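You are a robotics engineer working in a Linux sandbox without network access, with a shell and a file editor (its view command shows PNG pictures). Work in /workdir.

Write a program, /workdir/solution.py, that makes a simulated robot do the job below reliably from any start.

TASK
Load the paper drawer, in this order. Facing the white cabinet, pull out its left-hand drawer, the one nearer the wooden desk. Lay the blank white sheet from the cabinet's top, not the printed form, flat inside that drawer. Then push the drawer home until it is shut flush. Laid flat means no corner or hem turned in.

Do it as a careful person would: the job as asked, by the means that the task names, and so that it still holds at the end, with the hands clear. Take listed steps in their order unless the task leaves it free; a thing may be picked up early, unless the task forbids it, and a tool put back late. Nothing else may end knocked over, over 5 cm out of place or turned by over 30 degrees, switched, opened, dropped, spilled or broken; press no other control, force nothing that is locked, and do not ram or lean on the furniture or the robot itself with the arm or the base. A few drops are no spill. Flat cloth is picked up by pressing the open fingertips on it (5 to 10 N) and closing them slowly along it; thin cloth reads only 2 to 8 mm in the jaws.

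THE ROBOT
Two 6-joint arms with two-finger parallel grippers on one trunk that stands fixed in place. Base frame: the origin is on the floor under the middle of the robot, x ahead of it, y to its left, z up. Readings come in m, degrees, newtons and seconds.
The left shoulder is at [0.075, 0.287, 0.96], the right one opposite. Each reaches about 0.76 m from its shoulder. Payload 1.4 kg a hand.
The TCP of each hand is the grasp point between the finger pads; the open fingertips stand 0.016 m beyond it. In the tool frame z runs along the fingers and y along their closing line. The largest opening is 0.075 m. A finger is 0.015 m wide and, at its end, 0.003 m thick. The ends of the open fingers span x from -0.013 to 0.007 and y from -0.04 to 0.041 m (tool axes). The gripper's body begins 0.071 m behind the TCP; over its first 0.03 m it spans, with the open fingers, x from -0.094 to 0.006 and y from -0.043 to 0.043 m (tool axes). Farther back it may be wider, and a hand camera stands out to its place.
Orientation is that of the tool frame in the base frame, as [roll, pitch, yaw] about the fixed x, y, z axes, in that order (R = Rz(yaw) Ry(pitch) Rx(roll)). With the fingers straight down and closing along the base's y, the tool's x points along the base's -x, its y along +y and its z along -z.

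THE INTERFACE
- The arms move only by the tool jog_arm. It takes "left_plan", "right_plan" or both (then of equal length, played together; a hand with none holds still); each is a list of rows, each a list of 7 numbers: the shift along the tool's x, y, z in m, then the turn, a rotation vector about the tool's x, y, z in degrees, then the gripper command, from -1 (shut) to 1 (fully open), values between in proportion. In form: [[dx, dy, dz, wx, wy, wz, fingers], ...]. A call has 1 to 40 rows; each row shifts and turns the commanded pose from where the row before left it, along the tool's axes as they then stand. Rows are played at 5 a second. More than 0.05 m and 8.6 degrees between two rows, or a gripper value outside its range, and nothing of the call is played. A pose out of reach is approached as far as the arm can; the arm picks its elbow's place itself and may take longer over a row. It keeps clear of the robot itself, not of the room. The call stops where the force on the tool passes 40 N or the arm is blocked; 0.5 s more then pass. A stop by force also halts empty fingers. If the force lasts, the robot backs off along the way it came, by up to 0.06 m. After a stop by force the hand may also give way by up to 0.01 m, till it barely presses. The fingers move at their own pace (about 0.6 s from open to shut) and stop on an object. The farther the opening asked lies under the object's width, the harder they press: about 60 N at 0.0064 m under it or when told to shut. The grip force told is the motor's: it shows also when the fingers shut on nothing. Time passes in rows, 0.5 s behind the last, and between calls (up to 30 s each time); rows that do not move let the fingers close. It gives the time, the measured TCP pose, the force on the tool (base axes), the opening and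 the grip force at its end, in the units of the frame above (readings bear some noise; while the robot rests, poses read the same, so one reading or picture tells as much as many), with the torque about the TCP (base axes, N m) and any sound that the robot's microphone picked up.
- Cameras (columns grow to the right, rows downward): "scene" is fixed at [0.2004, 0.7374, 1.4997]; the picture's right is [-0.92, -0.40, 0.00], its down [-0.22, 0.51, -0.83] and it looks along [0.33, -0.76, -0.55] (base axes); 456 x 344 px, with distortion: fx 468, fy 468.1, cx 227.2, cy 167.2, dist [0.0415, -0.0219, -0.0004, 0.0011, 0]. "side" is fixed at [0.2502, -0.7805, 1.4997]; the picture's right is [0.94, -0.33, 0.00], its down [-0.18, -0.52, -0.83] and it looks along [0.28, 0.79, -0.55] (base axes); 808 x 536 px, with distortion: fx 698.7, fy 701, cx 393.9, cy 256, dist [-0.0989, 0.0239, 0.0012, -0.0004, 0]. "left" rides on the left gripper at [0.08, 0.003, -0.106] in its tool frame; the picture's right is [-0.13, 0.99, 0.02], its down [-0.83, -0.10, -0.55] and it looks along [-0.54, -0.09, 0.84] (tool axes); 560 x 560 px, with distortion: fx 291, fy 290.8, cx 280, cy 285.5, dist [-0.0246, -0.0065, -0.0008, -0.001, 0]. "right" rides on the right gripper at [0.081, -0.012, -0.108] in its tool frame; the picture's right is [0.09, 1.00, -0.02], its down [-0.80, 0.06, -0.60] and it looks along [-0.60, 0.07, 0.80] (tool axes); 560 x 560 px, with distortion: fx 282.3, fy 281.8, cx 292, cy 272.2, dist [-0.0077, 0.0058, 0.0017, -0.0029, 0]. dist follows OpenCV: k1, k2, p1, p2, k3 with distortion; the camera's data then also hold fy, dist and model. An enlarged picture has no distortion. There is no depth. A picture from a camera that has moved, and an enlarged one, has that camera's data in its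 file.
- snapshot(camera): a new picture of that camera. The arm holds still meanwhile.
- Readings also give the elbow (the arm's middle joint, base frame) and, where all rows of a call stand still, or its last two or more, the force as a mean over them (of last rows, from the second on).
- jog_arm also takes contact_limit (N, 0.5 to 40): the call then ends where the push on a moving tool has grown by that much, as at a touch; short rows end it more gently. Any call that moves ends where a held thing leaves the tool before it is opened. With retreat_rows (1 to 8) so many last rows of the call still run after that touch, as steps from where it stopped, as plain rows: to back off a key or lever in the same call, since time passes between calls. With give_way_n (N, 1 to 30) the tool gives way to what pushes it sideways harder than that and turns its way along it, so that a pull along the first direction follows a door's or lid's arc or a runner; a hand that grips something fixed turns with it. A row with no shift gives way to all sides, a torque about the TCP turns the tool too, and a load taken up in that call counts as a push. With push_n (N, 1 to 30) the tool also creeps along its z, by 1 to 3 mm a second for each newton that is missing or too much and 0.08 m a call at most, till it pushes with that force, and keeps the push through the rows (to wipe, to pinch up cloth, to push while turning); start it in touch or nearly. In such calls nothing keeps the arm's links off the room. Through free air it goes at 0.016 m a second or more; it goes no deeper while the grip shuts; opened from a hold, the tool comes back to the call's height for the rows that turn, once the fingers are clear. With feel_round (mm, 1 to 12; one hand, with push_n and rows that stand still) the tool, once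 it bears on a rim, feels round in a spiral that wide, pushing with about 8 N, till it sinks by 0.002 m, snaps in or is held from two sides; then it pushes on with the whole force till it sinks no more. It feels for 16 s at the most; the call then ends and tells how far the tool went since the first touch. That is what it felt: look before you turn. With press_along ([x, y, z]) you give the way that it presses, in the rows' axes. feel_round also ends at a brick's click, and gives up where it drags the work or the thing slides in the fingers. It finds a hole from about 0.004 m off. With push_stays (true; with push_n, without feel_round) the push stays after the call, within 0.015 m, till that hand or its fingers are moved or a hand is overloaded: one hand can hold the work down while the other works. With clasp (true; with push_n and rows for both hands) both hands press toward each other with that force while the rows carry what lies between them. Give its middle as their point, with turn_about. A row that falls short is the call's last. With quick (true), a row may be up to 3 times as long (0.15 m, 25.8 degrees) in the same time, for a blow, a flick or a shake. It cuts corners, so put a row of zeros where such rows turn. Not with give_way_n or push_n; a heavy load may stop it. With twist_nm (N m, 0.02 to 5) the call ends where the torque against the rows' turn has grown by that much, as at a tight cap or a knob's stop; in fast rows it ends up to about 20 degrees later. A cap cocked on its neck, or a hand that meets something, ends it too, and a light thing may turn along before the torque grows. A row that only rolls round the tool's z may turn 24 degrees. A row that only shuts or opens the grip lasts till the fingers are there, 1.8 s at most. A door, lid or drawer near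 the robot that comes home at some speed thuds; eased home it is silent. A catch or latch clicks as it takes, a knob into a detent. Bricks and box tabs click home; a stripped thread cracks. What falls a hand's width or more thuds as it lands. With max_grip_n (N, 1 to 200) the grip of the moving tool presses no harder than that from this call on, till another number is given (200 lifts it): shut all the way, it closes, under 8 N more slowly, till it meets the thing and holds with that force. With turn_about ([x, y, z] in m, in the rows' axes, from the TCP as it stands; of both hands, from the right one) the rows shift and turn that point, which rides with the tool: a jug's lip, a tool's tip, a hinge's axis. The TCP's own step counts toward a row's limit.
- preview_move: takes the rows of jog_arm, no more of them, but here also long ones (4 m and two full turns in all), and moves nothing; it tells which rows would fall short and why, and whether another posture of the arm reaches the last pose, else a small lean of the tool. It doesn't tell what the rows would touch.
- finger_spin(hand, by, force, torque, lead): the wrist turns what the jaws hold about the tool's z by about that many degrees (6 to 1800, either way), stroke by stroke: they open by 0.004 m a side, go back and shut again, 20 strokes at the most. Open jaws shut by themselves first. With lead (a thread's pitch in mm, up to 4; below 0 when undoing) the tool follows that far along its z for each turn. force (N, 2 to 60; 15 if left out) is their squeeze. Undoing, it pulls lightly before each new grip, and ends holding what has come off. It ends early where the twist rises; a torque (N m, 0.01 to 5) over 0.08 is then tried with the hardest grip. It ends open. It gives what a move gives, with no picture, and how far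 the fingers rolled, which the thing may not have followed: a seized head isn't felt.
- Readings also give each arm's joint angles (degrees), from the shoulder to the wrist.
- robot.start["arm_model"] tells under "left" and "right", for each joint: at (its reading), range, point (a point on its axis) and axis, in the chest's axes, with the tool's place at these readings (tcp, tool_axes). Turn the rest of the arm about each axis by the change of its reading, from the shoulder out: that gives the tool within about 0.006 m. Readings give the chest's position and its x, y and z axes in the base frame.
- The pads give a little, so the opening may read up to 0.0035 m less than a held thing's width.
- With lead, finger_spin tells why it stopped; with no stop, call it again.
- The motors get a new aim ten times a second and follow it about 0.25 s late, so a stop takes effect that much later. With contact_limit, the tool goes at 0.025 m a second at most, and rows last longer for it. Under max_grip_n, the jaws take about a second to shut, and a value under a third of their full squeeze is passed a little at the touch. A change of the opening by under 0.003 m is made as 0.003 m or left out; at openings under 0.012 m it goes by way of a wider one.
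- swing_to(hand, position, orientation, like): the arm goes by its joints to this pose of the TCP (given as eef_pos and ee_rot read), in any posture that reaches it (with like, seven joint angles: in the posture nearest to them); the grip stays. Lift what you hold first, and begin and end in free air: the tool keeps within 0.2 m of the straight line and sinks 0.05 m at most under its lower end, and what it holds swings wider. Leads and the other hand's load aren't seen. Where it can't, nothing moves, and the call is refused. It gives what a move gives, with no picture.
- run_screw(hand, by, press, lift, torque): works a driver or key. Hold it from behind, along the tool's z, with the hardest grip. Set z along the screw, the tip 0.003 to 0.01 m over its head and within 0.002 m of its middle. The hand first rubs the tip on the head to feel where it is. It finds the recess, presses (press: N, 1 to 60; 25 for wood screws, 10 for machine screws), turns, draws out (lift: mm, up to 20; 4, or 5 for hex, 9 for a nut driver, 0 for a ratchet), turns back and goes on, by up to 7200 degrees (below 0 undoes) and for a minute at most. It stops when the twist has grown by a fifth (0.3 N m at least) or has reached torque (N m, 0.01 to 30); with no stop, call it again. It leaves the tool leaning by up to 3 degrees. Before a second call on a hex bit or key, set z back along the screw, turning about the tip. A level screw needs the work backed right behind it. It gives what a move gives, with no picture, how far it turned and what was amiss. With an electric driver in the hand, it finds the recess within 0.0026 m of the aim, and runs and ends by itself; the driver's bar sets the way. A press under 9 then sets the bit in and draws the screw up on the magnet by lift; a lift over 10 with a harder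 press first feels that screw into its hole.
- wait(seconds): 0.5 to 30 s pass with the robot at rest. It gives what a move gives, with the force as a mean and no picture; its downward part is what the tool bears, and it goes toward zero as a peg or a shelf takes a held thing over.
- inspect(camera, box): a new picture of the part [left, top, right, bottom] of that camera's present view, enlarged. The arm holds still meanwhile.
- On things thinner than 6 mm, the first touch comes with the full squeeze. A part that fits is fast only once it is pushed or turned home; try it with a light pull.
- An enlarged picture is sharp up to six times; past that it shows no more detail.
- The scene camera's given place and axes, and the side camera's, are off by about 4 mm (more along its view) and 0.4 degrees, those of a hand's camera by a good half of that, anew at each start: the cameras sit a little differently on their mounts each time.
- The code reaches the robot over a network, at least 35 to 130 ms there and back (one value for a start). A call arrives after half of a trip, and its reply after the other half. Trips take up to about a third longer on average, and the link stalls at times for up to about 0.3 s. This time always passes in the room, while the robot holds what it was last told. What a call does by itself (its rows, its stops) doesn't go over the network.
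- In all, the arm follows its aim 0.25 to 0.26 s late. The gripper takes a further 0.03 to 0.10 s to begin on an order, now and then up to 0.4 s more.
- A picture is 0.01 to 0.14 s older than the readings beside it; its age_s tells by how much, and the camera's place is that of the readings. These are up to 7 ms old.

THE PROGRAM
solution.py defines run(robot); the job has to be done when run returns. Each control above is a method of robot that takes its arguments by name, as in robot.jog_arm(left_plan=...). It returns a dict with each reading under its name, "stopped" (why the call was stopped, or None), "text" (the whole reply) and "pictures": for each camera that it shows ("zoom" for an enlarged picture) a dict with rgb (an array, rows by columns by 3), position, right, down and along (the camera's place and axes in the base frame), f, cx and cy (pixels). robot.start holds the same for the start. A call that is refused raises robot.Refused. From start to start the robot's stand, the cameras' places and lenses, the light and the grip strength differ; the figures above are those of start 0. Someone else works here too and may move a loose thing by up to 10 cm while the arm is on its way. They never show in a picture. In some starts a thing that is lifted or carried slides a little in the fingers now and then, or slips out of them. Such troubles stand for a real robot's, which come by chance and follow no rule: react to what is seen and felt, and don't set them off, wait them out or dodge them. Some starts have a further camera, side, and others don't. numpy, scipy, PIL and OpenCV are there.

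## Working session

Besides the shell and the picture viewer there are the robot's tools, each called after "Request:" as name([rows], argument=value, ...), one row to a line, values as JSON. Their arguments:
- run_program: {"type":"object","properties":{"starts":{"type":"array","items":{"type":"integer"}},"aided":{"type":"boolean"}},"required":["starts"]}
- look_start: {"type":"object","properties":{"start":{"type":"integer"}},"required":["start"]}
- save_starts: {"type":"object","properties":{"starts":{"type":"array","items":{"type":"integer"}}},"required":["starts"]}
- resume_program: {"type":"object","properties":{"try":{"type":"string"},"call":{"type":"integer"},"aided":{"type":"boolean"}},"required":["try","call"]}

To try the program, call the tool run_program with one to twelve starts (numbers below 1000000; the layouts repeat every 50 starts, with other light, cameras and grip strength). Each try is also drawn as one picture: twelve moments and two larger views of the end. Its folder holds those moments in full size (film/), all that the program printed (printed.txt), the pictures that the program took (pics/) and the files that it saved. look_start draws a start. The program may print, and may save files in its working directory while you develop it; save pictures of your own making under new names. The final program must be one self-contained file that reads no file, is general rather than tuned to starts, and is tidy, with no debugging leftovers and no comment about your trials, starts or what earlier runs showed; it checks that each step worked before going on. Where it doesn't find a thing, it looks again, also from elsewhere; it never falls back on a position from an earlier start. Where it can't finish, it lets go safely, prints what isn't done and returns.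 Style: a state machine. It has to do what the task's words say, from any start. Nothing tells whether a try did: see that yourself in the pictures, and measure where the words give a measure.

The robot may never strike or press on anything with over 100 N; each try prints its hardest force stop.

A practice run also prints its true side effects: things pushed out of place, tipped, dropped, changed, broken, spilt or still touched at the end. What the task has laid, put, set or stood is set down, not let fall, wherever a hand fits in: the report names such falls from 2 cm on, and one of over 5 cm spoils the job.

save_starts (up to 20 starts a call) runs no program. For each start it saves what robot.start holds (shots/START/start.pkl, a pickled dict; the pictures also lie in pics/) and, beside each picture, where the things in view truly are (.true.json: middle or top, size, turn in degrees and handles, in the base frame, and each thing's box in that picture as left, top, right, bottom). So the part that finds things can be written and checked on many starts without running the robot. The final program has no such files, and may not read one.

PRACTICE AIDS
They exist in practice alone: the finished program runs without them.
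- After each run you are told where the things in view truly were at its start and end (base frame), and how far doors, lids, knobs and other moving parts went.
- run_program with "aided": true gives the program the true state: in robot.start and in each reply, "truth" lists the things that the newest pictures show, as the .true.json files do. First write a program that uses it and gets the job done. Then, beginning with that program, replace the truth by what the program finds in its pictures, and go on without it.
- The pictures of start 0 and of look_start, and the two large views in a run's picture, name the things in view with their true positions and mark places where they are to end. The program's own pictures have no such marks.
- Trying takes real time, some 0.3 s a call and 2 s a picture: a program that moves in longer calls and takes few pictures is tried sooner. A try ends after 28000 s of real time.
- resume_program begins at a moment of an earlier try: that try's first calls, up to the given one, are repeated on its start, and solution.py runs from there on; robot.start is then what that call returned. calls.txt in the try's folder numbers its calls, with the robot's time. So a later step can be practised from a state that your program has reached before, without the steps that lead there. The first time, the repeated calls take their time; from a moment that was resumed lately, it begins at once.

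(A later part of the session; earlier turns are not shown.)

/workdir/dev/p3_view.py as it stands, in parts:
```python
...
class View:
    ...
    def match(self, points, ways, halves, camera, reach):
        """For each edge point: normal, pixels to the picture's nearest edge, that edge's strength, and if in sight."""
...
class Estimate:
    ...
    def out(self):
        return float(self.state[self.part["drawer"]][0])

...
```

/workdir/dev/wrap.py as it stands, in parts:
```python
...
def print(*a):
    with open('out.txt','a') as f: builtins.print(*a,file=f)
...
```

```bash
cd /workdir && cat dev/p5_job.py
```

```text
# ---------------------------------------------------------------------------
# The job.  Places are in the cabinet's frame from here on.
# ---------------------------------------------------------------------------

PARKED = np.array([-8.0, -20, 100, 62, 80, -45])
SURVEYS = np.array([[12.0, -5, 68, 84, 90, 0], [-5, -12, 66, 80, 90, 0], [22, -15, 78, 74, 90, 0]])
BAR_HELD, SHEET_HELD = 0.005, 0.0005        # least openings of fingers that hold something
WIDE_OPEN, OPEN_ENOUGH = 0.29, 0.225        # of the drawer
FLUSH = 0.004
NEAREST = 0.243                             # that a hand can be drawn to the trunk, along the base's x
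OVERHANG = 0.052                            # of the sheet over the top's edge, to be pinched
PRESS = 0.024                               # aiming this far under a sheet, the soft arm presses a few newtons
PINCH_DEPTH = 0.015
LAY_AT = 0.16                               # from the bar to where the sheet's near edge is set down
PUSH_HEIGHT = 0.047
HARDEST_PUSH, STIFFNESS = 36, 6000          # N, and N per m of a stretched arm


class State(Enum):
    FIND_CABINET = "find the cabinet"
    CHECK_OPEN = "see that the drawer is open"
    GRIP_HANDLE = "grip the drawer's handle"
    PULL_DRAWER = "pull the drawer out"
    FIND_SHEET = "find the blank sheet on the top"
    SLIDE_SHEET = "slide the sheet over the top's edge"
    PINCH_SHEET = "pinch the sheet"
    LAY_SHEET = "lay the sheet in the drawer"
    CHECK_LAID = "see that the sheet lies flat in the drawer"
    CENTRE_SHEET = "draw the sheet away from the drawer's walls"
    PUSH_DRAWER = "push the drawer home"
    CHECK_SHUT = "see that the drawer is flush"
    DONE = "done"


def hand_pose(arm, place, tilt, yaw=0.0, beyond=0.0):
    """The hand leaning `tilt` degrees from the vertical towards `yaw`, its camera on the arm's own side.

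    `place` is where the point that lies so far `beyond` the TCP is to be.
    """
    along = np.array([np.sin(np.radians(tilt)), 0, -np.cos(np.radians(tilt))])
    across = np.array([0, arm.side, 0])
    rotation = yawed(yaw) @ np.column_stack([across, np.cross(along, across), along])
    return pose(place - beyond * rotation[:, 2], rotation)


def tilt_of(tool):
    return np.degrees(np.arccos(np.clip(-tool[2, 2], -1, 1)))


class Workplace:
    """The arms and cameras, worked in the cabinet's frame."""

    def __init__(self, robot):
        self.link = Link(robot)
        self.arms = {name: Arm(self.link, name) for name in ("left", "right")}
        pictures = robot.start["pictures"]
        self.cameras = {name: View(name, pictures[name], self.arms)
                        for name in ("right", "left", "side", "scene") if name in pictures}
        self.mounts = {name: np.linalg.inv(arm.read_pose) @ self.cameras[name].told for name, arm in self.arms.items()}
        self.estimate = None
        self.arm = None

    def use(self, arm):
        """Make this the working arm, and park the other one."""
        for other in self.arms.values():
            if other is not arm and np.abs(other.angles - PARKED).max() > 5:
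                other.opening = 0
                other.swing(PARKED)
        self.arm = arm

    @property
    def tool(self):
        """The working hand's true pose."""
        return self.estimate.to_cabinet(self.arm, self.arm.angles) @ self.arm.read_pose

    def command(self, arm, target):
        """What the arm has to be told for its hand to be truly at the target."""
        angles = arm.solve(np.linalg.inv(self.estimate.to_cabinet()) @ target)[0]
        return np.linalg.inv(self.estimate.to_cabinet(arm, angles)) @ target

    def reaches(self, arm, *targets):
        return all(arm.solve(self.command(arm, target))[1] for target in targets)

    def bearing(self, arm, place):
        way = place - carry(self.estimate.to_cabinet(), arm.pivots[0])
        return np.degrees(np.arctan2(way[1], way[0]))

    def move(self, *targets, **pace):
        self.arm.follow([self.command(self.arm, target) for target in targets], **pace)

    def settle(self, target):
        """Make up for the way by which the soft arm has come to rest off the target."""
        miss = target[:3, 3] - self.tool[:3, 3]
        if np.linalg.norm(miss) > 0.025:
            raise Setback("the hand did not get to its place")
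        if np.linalg.norm(miss) > 0.003:
            self.move(shifted(target, miss), step=0.005, rest=1)

    def hover(self, place, tilt, yaw=0.0):
        """Swing through free air to this pose, or to one a little nearer and flatter that is in reach."""
        for retreat in range(12):
            target = hand_pose(self.arm, np.subtract(place, [0.012 * retreat, 0, 0]), tilt + 2.5 * retreat, yaw)
            angles, reached = self.arm.solve(self.command(self.arm, target))
            if reached:
                return self.arm.swing(angles)
        raise Setback("a place is out of reach")

    def overlook(self, place):
        """Raise the hand high, with its camera towards the place."""
        way = carry(np.linalg.inv(self.estimate.to_cabinet()), place) - self.arm.pivots[0]
        self.arm.swing(np.array([-self.arm.side * np.degrees(np.arctan2(way[1], way[0])), 22, 45, 82, 90, 0]))

    def glance(self):
        """Let the working hand's camera tell where that hand truly is."""
        self.estimate.absorb(View(self.arm.name, self.link.picture(self.arm.name), self.arms))

    def look(self, low, high, drawer_moved=False):
        """Views of the box between two corners, from every camera that has it in sight."""
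        corners, views = np.stack(np.meshgrid(*np.transpose([low, high])), -1).reshape(-1, 3), []
        for name, first in self.cameras.items():
            told = first.arm.read_pose @ self.mounts[name] if first.arm else first.told
            pixels = first.project(corners, self.estimate.to_cabinet() @ told)
            box = np.clip([pixels.min(0) - 10, pixels.max(0) + 10], 0, first.size).astype(int)
            if np.min(box[1] - box[0]) > 60:
                views.append(View(name, self.link.picture(name, box.ravel().tolist()), self.arms))
        if not views:
            raise Setback("no camera has it in sight")
        if drawer_moved:
            self.estimate = locate_drawer(views, self.estimate)
        for view in views:
            self.estimate.absorb(view)
        return views

    def release(self):
        """Take the strain out of the arm, and open the fingers if they hold something."""
        self.arm.follow([self.arm.read_pose], step=0.012)
        if self.arm.width > SHEET_HELD:
            self.arm.set_opening(max(self.arm.opening, 0.028))

    def withdraw(self):
        """Take the hand back along its fingers, and up above the cabinet's top."""
        back = shifted(self.arm.aim, -0.045 * self.arm.aim[:3, 2] if tilt_of(self.tool) > 28 else 0)
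        self.arm.follow([back, shifted(back, [0, 0, TOP + 0.08 - self.tool[2, 3]])], step=0.02)

    def let_go(self):
        if self.arm and self.tool[2, 3] < TOP + 0.06:
            self.release()
            self.withdraw()


class Job(Workplace):
    """One method for each state; it returns the next state or raises a Setback."""

    def __init__(self, robot):
        super().__init__(robot)
        self.main_arm, self.grip_tilt, self.sheet = None, None, None
        self.surveys, self.set_down = cycle(SURVEYS), False

    @property
    def other_arm(self):
        return next(arm for arm in self.arms.values() if arm is not self.main_arm)

    def find_cabinet(self):
        """Survey the room with all cameras, each time from another posture, and choose the arm for the work."""
        self.arm, survey = None, next(self.surveys)
        for arm in self.arms.values():
            arm.swing(survey)
        self.estimate = locate_cabinet([View(name, self.link.picture(name), self.arms) for name in self.cameras])
        if self.estimate is None:
            raise Setback("no picture shows it")
        for arm in self.arms.values():
            for tilt in (40, 50, 60):
                if self.reaches(arm, hand_pose(arm, [0.02, 0, 0], tilt), hand_pose(arm, [0.02, 0, TOP], 78)):
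                    self.main_arm, self.grip_tilt = arm, tilt
                    return State.CHECK_OPEN
        raise Setback("neither arm reaches the drawer")

    def look_at_drawer(self, drawer_moved=False):
        return self.look([-max(self.estimate.out, TRAVEL * drawer_moved), -LEFT, TRAY_FLOOR], [0.1, LEFT, TOP],
                         drawer_moved)

    def check_open(self):
        self.use(self.main_arm)
        self.hover([-0.13, 0.03 * self.arm.side, 0.26], 25)
        self.look_at_drawer(drawer_moved=True)
        return State.FIND_SHEET if self.estimate.out > OPEN_ENOUGH else State.GRIP_HANDLE

    def grip_handle(self):
        arm, out = self.arm, self.estimate.out
        tilt = np.interp(out, [0, 0.25], [self.grip_tilt, 15])
        arm.opening = 0.032
        self.hover([-out - 0.11 * np.tan(np.radians(tilt)), 0, 0.17], tilt)
        self.glance()
        bar = np.array([-self.estimate.out, 0, 0])
        before = hand_pose(arm, bar, tilt, beyond=0.05)
        self.move(before, step=0.02, rest=1)
        self.glance()
        self.move(hand_pose(arm, bar - [0, 0, 0.003], tilt, beyond=-0.003), step=0.012, rest=1)
        arm.set_opening(0)
        if not BAR_HELD < arm.width < 0.016:
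            raise Setback("the fingers missed the bar")
        return State.PULL_DRAWER

    def pull_drawer(self):
        """Pull in stages, aiming ahead by what the soft arm trails, and right the hand to keep clear of the trunk."""
        arm, bar, first_tilt = self.arm, self.tool[:3, 3], tilt_of(self.tool)
        room = (arm.read_pose[0, 3] - NEAREST) / self.estimate.to_cabinet()[0, 0]
        end = max(-WIDE_OPEN, bar[0] - room)
        last_tilt = 19 + first_tilt - tilt_of(arm.read_pose)

        def ahead_of(x):
            aim = self.estimate.to_cabinet(arm, arm.angles) @ arm.aim
            lag = np.clip(self.tool[0, 3] - aim[0, 3], 0, 0.09)
            tilt_lag = np.clip(tilt_of(self.tool) - tilt_of(aim), 0, 22)
            return hand_pose(arm, [x - lag, *bar[1:]], np.interp(x, [end, bar[0]], [last_tilt, first_tilt]) - tilt_lag)

        for _ in range(12):
            x = self.tool[0, 3]
            stride = min(x - end, 0.08 if x < bar[0] - 0.015 else 0.03)
            targets = (ahead_of(x - share * stride) for share in (1, 0.6, 0.3) if share * stride > 0.008)
            target = next((target for target in targets if arm.can_follow([self.command(arm, target)])), None)
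            if target is None:
                break
            self.move(target, step=0.012)
            if arm.width < BAR_HELD:
                raise Setback("the bar slipped from the fingers")
            if -x > OPEN_ENOUGH and self.tool[0, 3] > x - 0.006:
                break
        self.release()
        self.estimate = self.estimate.with_opening(-self.tool[0, 3])
        self.withdraw()
        return State.CHECK_OPEN

    def viewpoints(self, place):
        """Take a hand's camera to one viewpoint after another."""
        self.use(self.main_arm)
        self.overlook(place)
        yield
        self.hover([-0.13, 0.03 * self.arm.side, 0.26], 25)
        yield
        self.use(self.other_arm)
        self.overlook(place)
        yield

    def search(self, place, sight, expected):
        """The sheet as one viewpoint shows it clearly or, where it is expected, as two show it faintly."""
        sightings = []
        for _ in self.viewpoints(place):
            sheet = sight()
            if sheet.score > SURE or expected and any(map(sheet.lies_like, sightings)):
                return sheet
            if sheet.score > FAINT:
                sightings.append(sheet)
        raise Setback("no picture shows that")

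    def sight_on_top(self):
        return sheet_on_top(self.look([-0.08, -0.3, TOP], [0.42, LEFT + 0.03, TOP]), self.estimate.out)

    def sight_in_drawer(self):
        return sheet_in_drawer(self.look_at_drawer(), self.estimate.out)

    def find_sheet(self):
        self.sheet = self.search([0.1, 0, TOP], self.sight_on_top, expected=not self.set_down)
        overhang = EDGE - self.sheet.at(-SHEET_DEPTH / 2)[0]
        ready = abs(overhang - OVERHANG) < 0.014 and abs(self.sheet.centre[1]) < 0.025
        return State.PINCH_SHEET if ready else State.SLIDE_SHEET

    def check_unmoved(self):
        seen = self.sight_on_top()
        if seen.score > SURE and not seen.lies_like(self.sheet):
            raise Setback("the sheet has moved")

    def drag(self, start, end, tilt, yaw=0.0):
        """Press the shut fingertips lightly on the sheet, take it along, and lift them off."""
        def tips(place, height):
            return hand_pose(self.arm, place + [0, 0, height], tilt, yaw, FINGERTIP)

        self.move(tips(start, 0.02), tips(start, -PRESS), step=0.012, rest=1)
        self.move(tips(end, -PRESS), step=0.008)
        self.move(tips(end, TOP + 0.07 - end[2]), step=0.015)

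    def slide_sheet(self):
        """Drag the sheet by a point ahead of its middle: a little ahead, or as far as the arms' reach demands."""
        way = [EDGE - OVERHANG + SHEET_DEPTH / 2, 0, self.sheet.centre[2]] - self.sheet.centre
        for lead, arm in product((0.025, 0.055, 0.08), (self.main_arm, self.other_arm)):
            start = self.sheet.centre + lead * way / np.linalg.norm(way)
            yaw = self.bearing(arm, start)
            if self.reaches(arm, hand_pose(arm, start, 55, yaw, FINGERTIP - 0.005)):
                break
        else:
            raise Setback("neither arm reaches the sheet")
        self.use(arm)
        arm.opening = 0
        self.hover(hand_pose(arm, start + [0, 0, 0.08], 55, yaw, FINGERTIP)[:3, 3], 57, yaw)
        self.check_unmoved()
        self.drag(start, np.maximum(start + way, [EDGE + 0.025, -1, -1]), 55, yaw)
        return State.FIND_SHEET

    def pinch_sheet(self):
        self.use(self.main_arm)
        arm, sheet, edge = self.arm, self.sheet, -SHEET_DEPTH / 2
        arm.opening = 0.045
        self.hover(sheet.at(edge - 0.055, 0, 0.07), 72, sheet.yaw)
        grip = hand_pose(arm, sheet.at(edge + PINCH_DEPTH, 0, 0.003), 78, sheet.yaw)
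        self.move(hand_pose(arm, sheet.at(edge - 0.035), 78, sheet.yaw), grip, step=0.012, rest=1)
        self.settle(grip)
        self.check_unmoved()
        arm.set_opening(0)
        self.check_hold()
        return State.LAY_SHEET

    def check_hold(self):
        if self.arm.width < SHEET_HELD:
            raise Setback("the sheet is not in the fingers")

    def lay_sheet(self):
        """Draw the sheet off the top till its far edge hangs in the drawer, then lower the near edge."""
        arm, x, low = self.arm, LAY_AT - self.estimate.out, TRAY_FLOOR + FINGERTIP + 0.016

        def path(*stations):
            return [hand_pose(arm, np.array([ahead, 0, height]), tilt) for ahead, height, tilt in stations]

        self.move(*path((-0.04, 0.135, 76), (-0.12, 0.145, 68), (-0.175, 0.15, 55)), step=0.01, rest=2)
        self.check_hold()
        self.move(*path((x - 0.03, 0.1, 45), (x - 0.01, 0.03, 28), (x, low, 19)), step=0.008, turn_step=4, rest=1)
        self.set_down = arm.width > SHEET_HELD
        arm.set_opening(0.02)
        self.move(*path((x - 0.04, low - 0.007, 2)), step=0.006, turn_step=3, rest=1)
        self.move(*path((x - 0.04, 0.03, 8), (x - 0.03, 0.18, 22)), step=0.02)
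        return State.CHECK_LAID

    def check_laid(self):
        """The sheet's outline has to show on the drawer's floor, at its full size and clear of the walls."""
        self.sheet = self.search([-0.05, 0, TOP], self.sight_in_drawer, expected=self.set_down)
        x, y, _ = self.sheet.corners().T
        gap = min(x.min() + self.estimate.out - TRAY_FRONT, TRAY_SIDE - np.abs(y).max())
        return State.PUSH_DRAWER if gap > 0.003 else State.CENTRE_SHEET

    def centre_sheet(self):
        self.use(self.main_arm)
        self.arm.opening = 0
        way = [TRAY_FRONT + SHEET_DEPTH / 2 + 0.045 - self.estimate.out, 0, self.sheet.centre[2]] - self.sheet.centre
        start = np.minimum(self.sheet.centre, [EDGE - 0.05, 1, 1])
        self.hover([*start[:2], TOP + 0.07], 12)
        self.drag(start, start + way, 12)
        return State.CHECK_LAID

    def push_drawer(self):
        """Push the front above the handle with the shut fingertips, and ease it home till its catch has taken."""
        self.use(self.main_arm)
        arm, clicks = self.arm, self.link.clicks
        yaw = self.bearing(arm, np.zeros(3)) / 2

        def tips(x):
            tilt, share = np.interp(x, [-0.24, -0.11, 0], [18, 55, 70]), np.interp(x, [-0.24, -0.11], [0, 1])
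            return hand_pose(arm, np.array([x, 0, PUSH_HEIGHT]), tilt, share * yaw, FINGERTIP)

        arm.opening = 0
        start, aim = FACE - self.estimate.out - 0.03, FACE - 0.015
        self.hover([*tips(start)[:2, 3], 0.17], tilt_of(tips(start)))
        self.move(tips(start), step=0.02, rest=1)
        if self.tool[2, 3] > tips(start)[2, 3] + 0.015:
            raise Setback("the fingers did not get down before its front")
        self.move(*map(tips, np.linspace(start, aim, 9)), step=0.012)
        while aim < FACE + 0.08 and arm.force < HARDEST_PUSH - 5:
            before = self.tool[0, 3]
            aim += min(0.005, (HARDEST_PUSH - arm.force) / STIFFNESS)
            self.move(tips(aim), step=0.003, rest=1)
            if self.link.clicks > clicks and (self.tool[0, 3] < before + 0.002 or arm.force > 15):
                self.estimate = self.estimate.with_opening(0)
                break
        self.move(tips(-0.03), step=0.015)
        return State.CHECK_SHUT

    def check_shut(self):
        self.hover([-0.09, 0, 0.195], self.grip_tilt)
        self.look_at_drawer(drawer_moved=True)
        return State.DONE if self.estimate.out < FLUSH else State.PUSH_DRAWER


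# For each state: what is done in it, how often at most, and where a setback leads.
MACHINE = {
    State.FIND_CABINET: (Job.find_cabinet, 7, State.FIND_CABINET),
    State.CHECK_OPEN: (Job.check_open, 6, State.CHECK_OPEN),
    State.GRIP_HANDLE: (Job.grip_handle, 4, State.FIND_CABINET),
    State.PULL_DRAWER: (Job.pull_drawer, 4, State.CHECK_OPEN),
    State.FIND_SHEET: (Job.find_sheet, 14, State.CHECK_LAID),
    State.SLIDE_SHEET: (Job.slide_sheet, 8, State.FIND_SHEET),
    State.PINCH_SHEET: (Job.pinch_sheet, 5, State.FIND_SHEET),
    State.LAY_SHEET: (Job.lay_sheet, 4, State.CHECK_LAID),
    State.CHECK_LAID: (Job.check_laid, 5, State.FIND_SHEET),
    State.CENTRE_SHEET: (Job.centre_sheet, 3, State.CHECK_LAID),
    State.PUSH_DRAWER: (Job.push_drawer, 3, State.CHECK_SHUT),
    State.CHECK_SHUT: (Job.check_shut, 4, State.CHECK_SHUT),
}


def run(robot):
    job, state, visits = Job(robot), State.FIND_CABINET, Counter()
    while state is not State.DONE and visits[state] < MACHINE[state][1]:
        step, _, after_setback = MACHINE[state]
        visits[state] += 1
        try:
            state = step(job)
        except (Setback, robot.Refused) as trouble:
            print(f"Could not {state.value}: {trouble}.")
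            state = after_setback
            with suppress(Setback, robot.Refused):
                job.let_go()
    with suppress(Setback, robot.Refused):
        job.let_go()
        job.use(None)
    if state is State.DONE:
        print("Done: the blank sheet lies flat in the left drawer, and the drawer is shut.")
    else:
        print(f"Not done: could not {state.value}, nor do what comes after it.")
```

```bash
cd /workdir && ls runs/028_start8; cat runs/028_start8/out.txt | cut -c1-260 | head -120; cat dev/wrap.py
```

```text
calls.txt
film
film.png
log.pkl
out.txt
pics
printed.txt
solution.py
INJECT ajar 0.1
FIND_CABINET
   TRUE [[0.072, -0.151, 0.116], [0.281, -0.138, 0.113], [0.263, 0.159, 0.113], [0.053, 0.146, 0.116]] 1.0 0.0
   survey right 0.74 left 0.93 scene 0.70
   place [ 0.571 -0.112  0.738 -0.69 ] left 40
CHECK_OPEN
   25.0 r [-0.029 -0.323  0.36 ] tilt 38 q [ -7. -19.  99.  62.  81. -44.] F [1. 1. 3.] 0.0  
   28.6 l [-0.134  0.033  0.266] tilt 25 q [ 40.  35.  57.  59.  91. -87.] F [-10.   2.  -5.] 0.075  
   look right 0.76 left 0.77 scene 0.84 out 0.0002
GRIP_HANDLE
   41.1 l [-0.091  0.     0.165] tilt 39 q [ 45.  36.  87.  15.  93. -84.] F [ 5. -1. -0.] 0.0322  
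   44.2 l [-0.035 -0.     0.041] tilt 40 q [ 44.  59.  74.   3.  93. -84.] F [-6.  1.  2.] 0.0322  
   46.7 l [ 0.001 -0.001  0.002] tilt 41 q [ 44.  73.  57.   5.  93. -84.] F [-9. -0.  3.] 0.0322  
   48.3 l [-0.002 -0.001 -0.001] tilt 40 q [ 44.  73.  57.   6.  93. -83.] F [-8. -0.  2.] 0.0091  
   49.3 l [-0.005 -0.003  0.001] tilt 45 q [ 44.  70.  66.  -5.  93. -83.] F [ 23.  -2. -12.] 0.0091  
   TRUE [[0.072, -0.151, 0.116], [0.281, -0.138, 0.113], [0.263, 0.159, 0.113], [0.053, 0.146, 0.116]] 1.0 0.0029
   50.4 l [-0.017 -0.004  0.001] tilt 44 q [ 45.  67.  71.  -7.  93. -83.] F [ 17.  -1. -11.] 0.0091  
   TRUE [[0.072, -0.151, 0.116], [0.281, -0.138, 0.113], [0.263, 0.159, 0.113], [0.053, 0.146, 0.116]] 1.0 0.015
   51.2 l [-0.031 -0.005  0.001] tilt 43 q [ 45.  65.  76.  -8.  93. -83.] F [16. -1. -8.] 0.0091  
   TRUE [[0.072, -0.151, 0.116], [0.281, -0.138, 0.113], [0.263, 0.159, 0.113], [0.053, 0.146, 0.116]] 1.0 0.0293
   52.0 l [-0.041 -0.003  0.001] tilt 43 q [ 45.  63.  80. -10.  93. -83.] F [10. -1. -6.] 0.0091  
   TRUE [[0.072, -0.151, 0.116], [0.281, -0.138, 0.113], [0.263, 0.159, 0.113], [0.053, 0.146, 0.116]] 1.0 0.0391
   52.8 l [-0.051 -0.004  0.001] tilt 43 q [ 45.  61.  84. -12.  93. -83.] F [11. -1. -6.] 0.0091  
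   TRUE [[0.072, -0.151, 0.116], [0.281, -0.138, 0.113], [0.263, 0.159, 0.113], [0.053, 0.146, 0.116]] 1.0 0.0496
   53.7 l [-0.061 -0.004  0.001] tilt 43 q [ 45.  59.  88. -14.  93. -83.] F [12. -2. -8.] 0.0091  
   TRUE [[0.072, -0.151, 0.116], [0.281, -0.138, 0.113], [0.263, 0.159, 0.113], [0.053, 0.146, 0.116]] 1.0 0.0598
   54.5 l [-0.071 -0.003  0.001] tilt 43 q [ 45.  58.  91. -16.  93. -83.] F [10. -1. -6.] 0.0091  
   TRUE [[0.072, -0.151, 0.116], [0.281, -0.138, 0.113], [0.263, 0.159, 0.113], [0.053, 0.146, 0.116]] 1.0 0.0688
   55.3 l [-0.081 -0.005  0.001] tilt 42 q [ 45.  56.  95. -18.  93. -83.] F [10. -0. -6.] 0.0091  
   TRUE [[0.072, -0.151, 0.116], [0.281, -0.138, 0.113], [0.263, 0.159, 0.113], [0.053, 0.146, 0.116]] 1.0 0.0795
   56.1 l [-0.092 -0.004  0.001] tilt 42 q [ 45.  55.  98. -20.  93. -83.] F [10. -0. -7.] 0.0091  
   TRUE [[0.072, -0.151, 0.116], [0.281, -0.138, 0.113], [0.263, 0.159, 0.113], [0.053, 0.146, 0.116]] 1.0 0.0898
   57.0 l [-0.102 -0.005  0.   ] tilt 42 q [ 45.  53. 101. -21.  93. -82.] F [10. -1. -6.] 0.0091  
   TRUE [[0.072, -0.151, 0.116], [0.281, -0.138, 0.113], [0.263, 0.159, 0.113], [0.053, 0.146, 0.116]] 1.0 0.0997
   57.8 l [-0.101 -0.003  0.   ] tilt 43 q [ 45.  54. 101. -22.  93. -82.] F [ 7. -1. -4.] 0.0091  
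   TRUE [[0.072, -0.151, 0.116], [0.281, -0.138, 0.113], [0.263, 0.159, 0.113], [0.053, 0.146, 0.116]] 1.0 0.0998
   59.4 l [-0.102 -0.004 -0.   ] tilt 42 q [ 45.  54. 101. -22.  93. -82.] F [ 3. -0. -2.] 0.0282  
   62.6 l [-0.132 -0.003  0.213] tilt 42 q [ 45.  22.  98.  14.  93. -83.] F [ 4.  1. -2.] 0.0282  
   TRUE [[0.072, -0.151, 0.116], [0.281, -0.138, 0.113], [0.263, 0.159, 0.113], [0.053, 0.146, 0.116]] 1.0 0.0999
FIND_CABINET
   survey right 0.88 left 0.94 scene 0.74
   place [ 0.574 -0.11   0.741 -0.691] left 40
CHECK_OPEN
   89.9 r [-0.032 -0.329  0.357] tilt 38 q [ -8. -20. 100.  62.  80. -45.] F [0. 1. 2.] 0.0  
   96.4 l [-0.134  0.033  0.263] tilt 25 q [ 39.  36.  56.  60.  90. -88.] F [-4. -0.  0.] 0.0282  
   look right 0.87 left 0.74 scene 0.81 out 0.1025
GRIP_HANDLE
   109.2 l [-0.166  0.002  0.164] tilt 29 q [ 44.  26.  96.  25.  92. -84.] F [5. 1. 1.] 0.0322  
   112.1 l [-0.131  0.     0.046] tilt 29 q [ 44.  45.  95.   7.  92. -84.] F [-3. -0.  1.] 0.0322  
   114.7 l [-0.103  0.     0.   ] tilt 30 q [ 43.  56.  87.   3.  92. -84.] F [-3. -1.  2.] 0.0322  
   116.3 l [-0.103 -0.     0.   ] tilt 30 q [ 43.  56.  87.   3.  92. -84.] F [-4. -0.  1.] 0.009  
   TRUE [[0.072, -0.151, 0.116], [0.281, -0.138, 0.113], [0.263, 0.159, 0.113], [0.053, 0.146, 0.116]] 1.0 0.0998
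PULL_DRAWER
   117.7 l [-0.117 -0.001  0.001] tilt 31 q [ 44.  53.  94.  -2.  92. -83.] F [11. -0. -9.] 0.009  
   TRUE [[0.072, -0.151, 0.116], [0.281, -0.138, 0.113], [0.263, 0.159, 0.113], [0.053, 0.146, 0.116]] 1.0 0.1141
   119.0 l [-0.144 -0.002  0.   ] tilt 27 q [ 44.  50.  98.   1.  91. -83.] F [10. -1. -7.] 0.009  
   TRUE [[0.072, -0.151, 0.116], [0.281, -0.138, 0.113], [0.263, 0.159, 0.113], [0.053, 0.146, 0.116]] 1.0 0.1398
   121.2 l [-0.221 -0.003 -0.001] tilt 21 q [ 44.  40. 114.   1.  90. -83.] F [10. -0. -2.] 0.009  
   TRUE [[0.072, -0.151, 0.116], [0.281, -0.138, 0.113], [0.263, 0.159, 0.113], [0.053, 0.146, 0.116]] 1.0 0.2158
   123.2 l [-0.285 -0.003 -0.001] tilt 15 q [ 45.  34. 126.   1.  89. -82.] F [ 8.  0. -2.] 0.009  
   TRUE [[0.072, -0.151, 0.116], [0.281, -0.138, 0.113], [0.263, 0.159, 0.113], [0.053, 0.146, 0.116]] 1.0 0.2782
   124.4 l [-0.284 -0.002 -0.002] tilt 16 q [ 45.  34. 126.   0.  90. -82.] F [-3.  1. -0.] 0.009  
   TRUE [[0.072, -0.151, 0.116], [0.281, -0.138, 0.113], [0.263, 0.159, 0.113], [0.053, 0.146, 0.116]] 1.0 0.2783
   126.0 l [-0.285 -0.001 -0.002] tilt 16 q [ 45.  34. 126.   1.  89. -82.] F [ 0. -0. -2.] 0.0278  
   128.9 l [-0.288  0.001  0.185] tilt 15 q [ 44.   9. 108.  43.  89. -83.] F [-0.  1. -3.] 0.0278  
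CHECK_OPEN
   131.5 l [-0.131  0.03   0.263] tilt 25 q [ 40.  36.  58.  57.  89. -87.] F [-11.  -0.  -6.] 0.0278  
   look right 0.70 left 0.70 scene 0.74 out 0.2799
FIND_SHEET
   144.7 l [-0.261 -0.006  0.377] tilt 26 q [39. 23. 45. 82. 89. -1.] F [-0. -0. -1.] 0.0278  
   look right 0.80 left 0.76 scene 0.80 out 0.2800
   sheet [0.167 0.004 0.113] yaw 3.6 score 1.09
SLIDE_SHEET
   151.5 l [-0.472  0.194  0.351] tilt 34 q [ -8. -19.  99.  63.  80. -45.] F [1. 0. 2.] 0.0  
   154.6 r [ 0.133 -0.012  0.201] tilt 56 q [ 14.  38.  88.  -3.  93. -87.] F [-4. -7.  1.] 0.0  
   look right 0.73 left 0.77 scene 0.71 out 0.2802
   sheet [0.167 0.004 0.113] yaw 3.6 score 0.88
   161.3 r [ 0.139 -0.     0.122] tilt 59 q [ 14.  49.  90. -18.  93. -87.] F [-1. -2.  4.] 0.0  
   TRUE [[0.076, -0.145, 0.116], [0.285, -0.132, 0.113], [0.266, 0.164, 0.113], [0.057, 0.151, 0.116]] 1.0 0.2783
   164.1 r [ 0.064 -0.001  0.122] tilt 60 q [ 22.  42. 105. -27. 101. -83.] F [2. 4. 1.] 0.0  
   TRUE [[-0.0, -0.146, 0.116], [0.21, -0.134, 0.113], [0.194, 0.162, 0.113], [-0.015, 0.151, 0.115]] 1.0 0.2783
   166.1 r [ 0.052 -0.014  0.179] tilt 54 q [ 22.  32. 102.  -8. 100. -82.] F [ 1. -0. -3.] 0.0  
   TRUE [[-0.006, -0.155, 0.116], [0.204, -0.14, 0.113], [0.183, 0.156, 0.113], [-0.027, 0.141, 0.113]] 1.0 0.2783
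FIND_SHEET
   169.1 r [-0.029 -0.323  0.356] tilt 38 q [ -8. -19. 100.  62.  80. -45.] F [ 1.  0. -1.] 0.0  
   171.8 l [-0.264  0.     0.379] tilt 27 q [38. 20. 48. 80. 89. -1.] F [-5. -0. -5.] 0.0  
   look right 0.63 left 0.65 scene 0.65 out 0.2801
   sheet [ 0.087 -0.001  0.113] yaw 3.6 score 1.15
PINCH_SHEET
   180.5 l [-0.071 -0.009  0.189] tilt 72 q [ 46.  36. 110. -42. 100. -84.] F [1. 1. 3.] 0.0451  
   183.6 l [-0.004 -0.008  0.124] tilt 79 q [ 45.  60.  91. -53. 100. -85.] F [-10.   1.   4.] 0.0451  
   184.8 l [-0.003 -0.006  0.113] tilt 78 q [ 45.  61.  90. -53.  99. -85.] F [-5. -1.  3.] 0.0451  
   look right 0.69 left 0.59 scene 0.75 out 0.2800
   sheet [0.088 0.    0.113] yaw 4.8 score 0.96
   190.7 l [-0.002 -0.006  0.109] tilt 78 q [ 45.  61.  90. -53.  99. -86.] F [-3. -0.  1.] 0.0014  
   TRUE [[-0.012, -0.153, 0.101], [0.191, -0.137, 0.113], [0.165, 0.158, 0.115], [-0.033, 0.137, 0.086]] 0.95 0.2783
LAY_SHEET
   195.8 l [-0.174  0.002  0.146] tilt 55 q [ 45.  20. 130. -30.  94. -85.] F [ 3. -0. -2.] 0.0014  
   TRUE [[-0.233, -0.122, 0.108], [-0.106, -0.098, -0.057], [-0.05, 0.14, -0.009], [-0.213, 0.141, 0.124]] 0.61 0.2783
   201.8 l [-0.119  0.001 -0.021] tilt 20 q [ 43.  59.  80.  16.  91. -84.] F [-5.  0.  2.] 0.0014  
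   TRUE [[-0.132, -0.144, -0.006], [0.059, -0.144, -0.058], [0.056, 0.153, -0.058], [-0.136, 0.15, -0.006]] 0.9 0.2783
   203.4 l [-0.121  0.001 -0.021] tilt 19 q [ 43.  60.  79.  17.  91. -84.] F [-4. -1.  2.] 0.0203  
   TRUE [[-0.125, -0.146, -0.043], [0.084, -0.141, -0.058], [0.077, 0.156, -0.058], [-0.13, 0.15, -0.037]] 1.0 0.2783
   205.7 l [-0.16   0.001 -0.029] tilt 2 q [ 43.  65.  66.  42.  90. -84.] F [-7.  1.  1.] 0.0203  
   TRUE [[-0.126, -0.146, -0.051], [0.083, -0.142, -0.058], [0.077, 0.156, -0.058], [-0.131, 0.151, -0.047]] 1.0 0.2783
   208.7 l [-0.154  0.005  0.172] tilt 21 q [ 43.  33.  80.  42.  91. -84.] F [ 1. -0. -4.] 0.0203  
CHECK_LAID
   212.1 l [-0.258 -0.001  0.375] tilt 26 q [38. 23. 45. 82. 90. -1.] F [ 0. -1. -3.] 0.0203  
   look right 0.70 left 0.79 scene 0.80 out 0.2799
   sheet [-0.022  0.004 -0.058] yaw 0.0 score 1.09
PUSH_DRAWER
   219.4 l [-0.283  0.003  0.167] tilt 17 q [ 45.   9. 114.  36.  91. -82.] F [ 4. -0.  1.] 0.0  
   221.4 l [-0.281  0.001  0.065] tilt 18 q [ 45.  21. 126.  11.  91. -82.] F [ 0. -0.  2.] 0.0  
   227.4 l [-0.014  0.001  0.03 ] tilt 65 q [ 43.  66.  88. -44.  94. -86.] F [-8. -0.  1.] 0.0  
   TRUE [[0.128, -0.146, -0.051], [0.337, -0.142, -0.058], [0.331, 0.155, -0.058], [0.121, 0.151, -0.047]] 1.0 0.0246
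   228.7 l [-0.009  0.002  0.03 ] tilt 65 q [ 43.  67.  86. -42.  94. -86.] F [-11.   0.   2.] 0.0  
   TRUE [[0.133, -0.146, -0.051], [0.342, -0.141, -0.058], [0.336, 0.155, -0.058], [0.127, 0.15, -0.047]] 1.0 0.0196
   229.9 l [-0.002  0.002  0.031] tilt 66 q [ 43.  68.  83. -41.  94. -86.] F [-6. -1.  2.] 0.0  
   TRUE [[0.14, -0.146, -0.051], [0.349, -0.141, -0.058], [0.342, 0.156, -0.058], [0.133, 0.15, -0.047]] 1.0 0.013
   231.1 l [ 0.01  -0.     0.045] tilt 68 q [ 43.  68.  81. -42.  94. -86.] F [-3.  0.  1.] 0.0  ['heard: click']


# ======== dev wrapper ========
import pickle,builtins,time,traceback
np.set_printoptions(precision=3,suppress=True,linewidth=200)
def print(*a):
    with open('out.txt','a') as f: builtins.print(*a,file=f)
_run=run;G={}
def cabT(things):
    th={t['name']:t for t in things}
    d=th['left cabinet drawer'];p=th['blank sheet']
    P=np.vstack([d['handles'][0],d['centre'],p['own_corners']])
    M=np.array([[0,0,0],[0.2005,0,-0.021],[0.0717,-0.151,0.1158],[0.281,-0.1377,0.1124],[0.2625,0.1587,0.1124],[0.0531,0.1454,0.1158]])
    a=M-M.mean(0);b=P-P.mean(0)
    R=turn([0,0,np.arctan2((a[:,0]*b[:,1]-a[:,1]*b[:,0]).sum(),(a[:,:2]*b[:,:2]).sum())])
    return pose(P.mean(0)-R@M.mean(0),R)
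class Spy:
    def __init__(s,robot):
        s.r=robot;s.Refused=robot.Refused;s.start=dict(robot.start);s.last=None
        s.Ci=np.linalg.inv(cabT(s.start['truth'])) if s.start.get('truth') else None
        if NOSIDE: s.start['pictures']={k:v for k,v in s.start['pictures'].items() if k!='side'}
        s.log=[('start',{},s.start)]
    def __getattr__(s,c):
        def f(**k):
            r=getattr(s.r,c)(**k)
            if c in('jog_arm','swing_to','wait'): r=dict(r);r.pop('pictures',None)
            s.log.append((c,k,r));J=G.get('job')
            if c in('jog_arm','swing_to') and J and J.estimate:
                J.link.readings.update(r)
                a=J.arms['left' if 'left_plan' in k or k.get('hand')=='left' else 'right'];P=J.estimate.to_cabinet(a,a.angles)@a.read_pose
                notes=[l for l in r['text'].split('\n') if not l.startswith(('left_','right_','chest','t:')) and 'joints allow' not in l]
                print('  ',r['t'],a.name[0],P[:3,3],'tilt %.0f'%tilt_of(P),'q',a.angles.round(),'F',(J.estimate.to_cabinet()[:3,:3]@np.array(r[a.name+'_ft_force'])).round(),a.width,r['stopped'] or '',notes or '')
            if s.Ci is not None and r.get('truth'):
                T={t['name']:t for t in r['truth']}
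                if 'blank sheet' in T and 'left cabinet drawer' in T:
                    now=(carry(s.Ci,T['blank sheet']['own_corners']).round(3).tolist(),T['blank sheet']['lies_open'],T['left cabinet drawer']['now'])
                    if now!=s.last: print('   TRUE',*now);s.last=now
            return r
        return f
def _wrap_state(st,fn):
    def f(job):
        G['job']=job;print(st.name);n=fn(job)
        if st is State.FIND_CABINET:
            print('   place',job.estimate.state[:4],job.main_arm.name,job.grip_tilt)
        return n
    return f
for _s,(_f,_n,_a) in list(MACHINE.items()): MACHINE[_s]=(_wrap_state(_s,_f),_n,_a)
_abs=Estimate.absorb
def _a(self,v):
    v.support=_abs(self,v);return v.support
Estimate.absorb=_a
_look=Workplace.look
def _l(self,*a,**k):
    V=_look(self,*a,**k);print('   look',' '.join('%s %.2f'%(v.name,v.support) for v in V),'out %.4f'%self.estimate.out);return V
Workplace.look=_l
_loc=locate_cabinet
def locate_cabinet(V):
    E=_loc(V);print('   survey',' '.join('%s %.2f'%(v.name,v.support) for v in V));return E
_fs=find_sheet
def find_sheet(*a,**k):
    s=_fs(*a,**k);print('   sheet',s.centre,'yaw %.1f score %.2f'%(s.yaw,s.score));return s
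def run(robot):
    spy=Spy(robot);t=time.process_time()
    try: _run(spy)
    except Exception: print('CRASH',traceback.format_exc())
    finally: print('cpu %.0f'%(time.process_time()-t));pickle.dump(spy.log,open('log.pkl','wb'))
```

```bash
cd /workdir && python3 - <<'E'
import glob,re
for f in sorted(glob.glob('runs/0[12]*/out.txt')):
    L=open(f).read().split('\n')
    if 'PINCH_SHEET' not in L: continue
    if int(f[5:8])<17: continue
    i=L.index('PINCH_SHEET')
    zs=[]
    for l in L[i+1:]:
        if not l.startswith(' '): break
        m=re.match(r'\s+[\d.]+ [lr] \[(.*?)\] tilt (\d+)',l)
        if m: zs.append(m.group(1).split()[2]+'/'+m.group(2))
    T=[l for l in L if 'TRUE' in l]
    print(f[5:-8],zs[-3:],T[-1][8:110] if T else '')
E
```

```text
017_start10 ['0.122/79', '0.114/78', '0.114/78'] 
017_start11 ['0.118/78', '0.116/78', '0.117/78'] 
017_start12 ['0.122/79', '0.114/78', '0.115/79'] 
017_start15 ['0.125/79', '0.113/79', '0.111/79'] 
017_start18 ['0.122/79', '0.114/78', '0.114/78'] 
017_start35 ['0.123/79', '0.115/79', '0.114/79'] 
017_start4 ['0.124/79', '0.112/78', '0.114/78'] 
017_start5 ['0.119/78', '0.115/78', '0.115/78'] 
017_start56 ['0.121/79', '0.117/79', '0.116/78'] 
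017_start58 ['0.125/79', '0.113/78', '0.111/78'] 
017_start59 ['0.125/79', '0.117/79', '0.114/78'] 
017_start82 ['0.125/79', '0.112/78', '0.113/78'] 
018_start15 ['0.123/79', '0.115/78', '0.116/79'] 
018_start20 ['0.121/79', '0.114/78', '0.115/78'] 
018_start21 ['0.122/79', '0.113/78', '0.114/78'] 
018_start22 ['0.119/78', '0.115/78', '0.116/78'] 
018_start23 ['0.123/79', '0.114/78', '0.114/78'] 
018_start24 ['0.123/78', '0.114/78', '0.115/78'] 
018_start58 ['0.123/79', '0.114/78', '0.114/78'] 
018_start59 ['0.124/79', '0.117/79', '0.118/79'] 
018_start66 ['0.123/79', '0.115/78', '0.116/78'] 
018_start82 ['0.123/79', '0.113/78', '0.115/78'] 
019_start25 ['0.189/72', '0.121/78'] [[-0.02, -0.148, 0.113], [0.19, -0.136, 0.112], [0.175, 0.16, 0.112], [-0.035, 0.149, 0.108]] 1.0 0.27
019_start26 ['0.12/79', '0.117/79', '0.116/78'] [[0.153, -0.141, -0.056], [0.363, -0.137, -0.059], [0.357, 0.16, -0.059], [0.147, 0.156, -0.055]] 1.0 
019_start27 ['0.119/79', '0.115/78', '0.116/78'] [[0.159, -0.149, -0.055], [0.369, -0.143, -0.058], [0.361, 0.154, -0.058], [0.151, 0.149, -0.055]] 1.0
019_start28 ['0.188/72', '0.122/78'] [[-0.012, -0.148, 0.115], [0.198, -0.145, 0.112], [0.193, 0.152, 0.112], [-0.017, 0.149, 0.114]] 1.0 0
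019_start29 ['0.131/76', '0.143/77', '0.142/76'] [[0.158, -0.147, -0.055], [0.368, -0.142, -0.059], [0.361, 0.155, -0.059], [0.151, 0.15, -0.055]] 1.0 
019_start30 ['0.14/68', '0.158/68', '0.158/68'] [[0.148, -0.183, -0.039], [0.35, -0.133, -0.059], [0.274, 0.154, -0.059], [0.07, 0.101, -0.055]] 1.0 -
019_start33 ['0.144/55', '0.169/54', '0.169/54'] [[0.07, -0.143, -0.055], [0.28, -0.141, -0.058], [0.275, 0.156, -0.058], [0.065, 0.154, -0.055]] 1.0 -
019_start34 ['0.102/45', '0.129/45', '0.129/45'] [[0.098, -0.144, -0.055], [0.308, -0.148, -0.059], [0.314, 0.149, -0.059], [0.103, 0.153, -0.055]] 1.0
019_start36 ['0.121/79', '0.114/78', '0.115/78'] [[0.158, -0.147, -0.055], [0.367, -0.14, -0.058], [0.359, 0.156, -0.058], [0.149, 0.15, -0.055]] 1.0 -
019_start9 ['0.222/62', '0.166/67'] [[0.001, -0.161, 0.116], [0.209, -0.139, 0.113], [0.178, 0.156, 0.113], [-0.03, 0.133, 0.112]] 1.0 0.2
020_start16 ['0.143/68', '0.158/67', '0.157/67'] [[0.078, -0.131, -0.055], [0.284, -0.164, -0.058], [0.333, 0.128, -0.058], [0.125, 0.162, -0.055]] 1.0
020_start25 ['0.121/79', '0.116/78', '0.116/78'] [[0.158, -0.146, -0.055], [0.368, -0.141, -0.059], [0.361, 0.156, -0.059], [0.151, 0.15, -0.055]] 1.0 
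020_start28 ['0.124/78', '0.115/78', '0.114/78'] [[0.158, -0.144, -0.055], [0.368, -0.141, -0.059], [0.362, 0.156, -0.059], [0.153, 0.153, -0.055]] 1.0
020_start30 ['0.139/68', '0.157/68', '0.156/68'] [[0.131, -0.163, -0.055], [0.338, -0.128, -0.059], [0.289, 0.164, -0.059], [0.082, 0.131, -0.055]] 1.0
020_start32 ['0.124/79', '0.113/78', '0.114/78'] [[0.158, -0.148, -0.055], [0.367, -0.146, -0.059], [0.365, 0.151, -0.059], [0.156, 0.149, -0.055]] 1.0
020_start33 ['0.144/55', '0.167/54', '0.169/54'] [[0.074, -0.144, -0.055], [0.284, -0.14, -0.058], [0.277, 0.157, -0.058], [0.067, 0.153, -0.055]] 1.0 
020_start37 ['0.121/79', '0.116/78', '0.117/78'] [[0.159, -0.144, -0.055], [0.368, -0.142, -0.058], [0.365, 0.156, -0.058], [0.155, 0.153, -0.055]] 1.0
020_start39 ['0.123/79', '0.114/78', '0.114/78'] [[0.154, -0.144, -0.055], [0.364, -0.136, -0.058], [0.352, 0.161, -0.058], [0.143, 0.153, -0.055]] 1.0
020_start40 ['0.134/72', '0.151/72', '0.15/72'] [[0.131, -0.147, -0.055], [0.341, -0.152, -0.059], [0.349, 0.145, -0.059], [0.139, 0.15, -0.055]] 1.0 
020_start9 ['0.124/79', '0.113/78', '0.111/78'] [[0.158, -0.145, -0.055], [0.368, -0.144, -0.058], [0.366, 0.153, -0.058], [0.156, 0.152, -0.055]] 1.0
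026_start503 ['0.122/79', '0.114/78', '0.116/79'] 
026_start519 ['0.123/79', '0.115/78', '0.114/79'] 
026_start522 ['0.12/79', '0.116/79', '0.115/78'] 
026_start558 ['0.124/79', '0.114/79', '0.113/78'] 
026_start568 ['0.122/79', '0.116/79', '0.114/79'] 
026_start572 ['0.121/79', '0.113/78', '0.112/78'] 
026_start588 ['0.121/79', '0.114/78', '0.112/78'] 
026_start599 ['0.121/79', '0.116/78', '0.115/78'] 
027_start41 ['0.123/78', '0.113/78', '0.113/78'] [[0.159, -0.149, -0.055], [0.367, -0.145, -0.058], [0.362, 0.152, -0.058], [0.152, 0.148, -0.054]] 1.0
027_start43 ['0.121/79', '0.114/78', '0.116/78'] [[0.159, -0.15, -0.055], [0.368, -0.145, -0.059], [0.36, 0.152, -0.059], [0.151, 0.147, -0.055]] 1.0 0
027_start8 ['0.123/79', '0.112/78', '0.109/78'] [[0.157, -0.144, -0.054], [0.367, -0.142, -0.058], [0.363, 0.156, -0.058], [0.154, 0.153, -0.054]] 1.0
028_start47 ['0.12/79', '0.115/78', '0.112/78'] [[0.157, -0.152, -0.055], [0.367, -0.149, -0.059], [0.363, 0.147, -0.059], [0.153, 0.145, -0.055]] 1.0
028_start48 ['0.12/78', '0.117/78', '0.116/78'] [[0.156, -0.149, -0.055], [0.366, -0.143, -0.059], [0.358, 0.154, -0.059], [0.148, 0.148, -0.055]] 1.0
028_start8 ['0.124/79', '0.113/78', '0.109/78'] [[0.153, -0.146, -0.051], [0.362, -0.142, -0.058], [0.355, 0.155, -0.058], [0.146, 0.151, -0.047]] 1.0
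```

```bash
cd /workdir && grep -v "^   [0-9]" runs/028_start47/out.txt | awk '{ if ($1=="TRUE") print "   TRUE",$NF; else print }' | uniq | sed -n 1,110p | tr '\n' ';' | cut -c1-3500
```

```text
INJECT ajar 0.12;FIND_CABINET;   TRUE 0.0;   survey right 0.89 left 0.89 scene 0.59;   place [0.536 0.017 0.74  0.   ] left 40;CHECK_OPEN;   look right 0.90 left 0.72 scene 0.62 out 0.0005;GRIP_HANDLE;   TRUE 0.0015;   TRUE 0.0083;   TRUE 0.0211;   TRUE 0.0314;   TRUE 0.0419;   TRUE 0.0515;   TRUE 0.0615;   TRUE 0.0716;   TRUE 0.0813;   TRUE 0.092;   TRUE 0.1022;   TRUE 0.1124;   TRUE 0.1226;FIND_CABINET;   survey right 0.84 left 0.89 scene 0.70;   place [0.527 0.01  0.735 0.008] left 40;CHECK_OPEN;   look right 0.70 left 0.71 scene 0.60 out 0.1085;GRIP_HANDLE;   TRUE 0.1225;PULL_DRAWER;   TRUE 0.1309;   TRUE 0.159;   TRUE 0.2359;   TRUE 0.2696;   TRUE 0.2839;CHECK_OPEN;   look right 0.60 left 0.76 scene 0.63 out 0.2697;FIND_SHEET;   look right 0.69 left 0.66 scene 0.72 out 0.2694;   sheet [0.169 0.004 0.113] yaw 3.6 score 0.89;SLIDE_SHEET;   look right 0.67 left 0.64 scene 0.75 out 0.2691;   sheet [0.165 0.004 0.113] yaw 3.6 score 1.04;   TRUE 0.2839;FIND_SHEET;   look right 0.60 left 0.55 scene 0.58 out 0.2689;   sheet [0.093 0.001 0.113] yaw 2.4 score 0.96;PINCH_SHEET;   look right 0.68 left 0.57 scene 0.56 out 0.2688;   sheet [0.085 0.001 0.113] yaw 3.6 score 1.17;   TRUE 0.2839;LAY_SHEET;   TRUE 0.2839;CHECK_LAID;   look right 0.62 left 0.68 scene 0.68 out 0.2687;   sheet [-0.025 -0.002 -0.058] yaw 0.0 score 1.18;PUSH_DRAWER;   TRUE 0.0464;   TRUE 0.0418;   TRUE 0.0382;   TRUE 0.0331;   TRUE 0.0293;   TRUE 0.0247;   TRUE 0.0197;   TRUE 0.0164;   TRUE 0.01;   TRUE 0.0022;   TRUE 0.0001;   TRUE -0.0;CHECK_SHUT;   look right 0.91 left 0.53 scene 0.64 out -0.0002;Done: the blank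 sheet lies flat in the left drawer, and the drawer is shut.;cpu 91;
```

```bash
cd /workdir && cat dev/replay.py; cat dev/vis.py; cat dev/summ.py
```

```text
# Re-run the vision of a logged try: yields (group of views, estimate) for each run of pictures
from vis import *
def groups(d):
    log=pickle.load(open(f'/workdir/runs/{d}/log.pkl','rb'));r=dict(log[0][2]);G=[];cur=[]
    for c,k,rep in log[1:]:
        if c in('snapshot','inspect'):
            cur.append(mkview(k['camera'],rep['pictures']['zoom' if c=='inspect' else k['camera']],dict(r)))
        elif c in('jog_arm','swing_to'):
            r.update(rep)
            if cur: G.append(cur);cur=[]
    return G
import pickle,glob,time,sys,os
from common import load,cabT
for f in('p1_arm.py','p2_cabinet.py','p3_view.py','p4_sheet.py'):
    if os.path.exists('/workdir/dev/'+f): exec(open('/workdir/dev/'+f).read())
np.set_printoptions(precision=3,suppress=True,linewidth=200)
class FakeLink:
    def __init__(s,r): s.readings=r
def arms(r): return {n:Arm(FakeLink(r),n) for n in('left','right')}
def mkview(c,pic,r):
    v=View(c,pic,arms(r));v.rgb=pic['rgb'];return v
def draw(v,out,cam=None,w=480,txt=''):
    cam=v.camera if cam is None else cam
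    im=(v.rgb*min(3,200/np.percentile(v.rgb,97))).clip(0,255).astype(np.uint8)[...,::-1].copy();im[v.clear<1,0]=90
    k=w/im.shape[1];im=cv2.resize(im,None,fx=k,fy=k)
    S=sample_edges(cam[:3,3],out,7/v.focal[0]);n,o,s,seen=v.match(*S[:3],cam,2)
    for p,oo,ss,se in zip(v.project(S[0],cam),o,s,seen):
        if se: cv2.circle(im,tuple((((p+.5)*k-.5)*16).astype(int).tolist()),16,(0,255,0) if abs(oo)<1.3 and ss>.4 else (0,0,255),-1,cv2.LINE_AA,4)
    cv2.putText(im,txt,(3,14),0,0.5,(0,255,255),1)
    return im
def tile(ims,cols,out='/workdir/dev/m1.png'):
    H=max(i.shape[0] for i in ims);W=max(i.shape[1] for i in ims)
    ims=[np.pad(i,((0,H-i.shape[0]),(0,W-i.shape[1]),(0,0))) for i in ims]
    while len(ims)%cols: ims.append(np.zeros_like(ims[0]))
    cv2.imwrite(out,np.vstack([np.hstack(ims[i:i+cols]) for i in range(0,len(ims),cols)]))
def place_of(C): return np.r_[C[:3,3],np.arctan2(C[1,0],C[0,0])]
import sys,glob,re,numpy as np
n=sys.argv[1] if len(sys.argv)>1 else sorted(glob.glob('/workdir/runs/*'))[-1].split('/')[-1][:3]
AB=dict(FIND_CABINET='C',CHECK_OPEN='o',GRIP_HANDLE='G',PULL_DRAWER='P',FIND_SHEET='f',SLIDE_SHEET='S',PINCH_SHEET='N',LAY_SHEET='L',CHECK_LAID='l',CENTRE_SHEET='Z',PUSH_DRAWER='H',CHECK_SHUT='s')
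for d in sorted(glob.glob(f'/workdir/runs/{n}_*'),key=lambda d:int(re.findall(r'start(\d+)',d)[0])):
    L=open(d+'/out.txt').read().split('\n');k=0;seq='';F={};st=''
    for l in L:
        if l in AB or re.fullmatch('[A-Z_]+',l): st=AB.get(l,'?');seq+=st
        m=re.search(r'F \[([^\]]*)\]',l)
        if m: F[st]=max(F.get(st,0),np.linalg.norm(np.array(m[1].split(),float)))
    sup=[float(x) for l in L if l.startswith('   survey') for x in re.findall(r'\d\.\d\d',l)]
    outs=[l.split()[-1] for l in L if l.startswith('   look')]
    print(d.split('start')[-1],seq,'srv %.2f'%np.mean(sup),'out',max(outs,default=''),outs[-1:] and outs[-1],'sc',*[l.split()[-1] for l in L if l.startswith('   sheet')],'F',*['%s%.0f'%(k,F[k]) for k in 'GPSLH' if k in F],L[-3][:8],L[-2])
    for l in L:
        if re.search('Could not|CRASH|Error|reach|thud|stopped',l) and (k:=k+1)<7: print('      ',l[:200])
```

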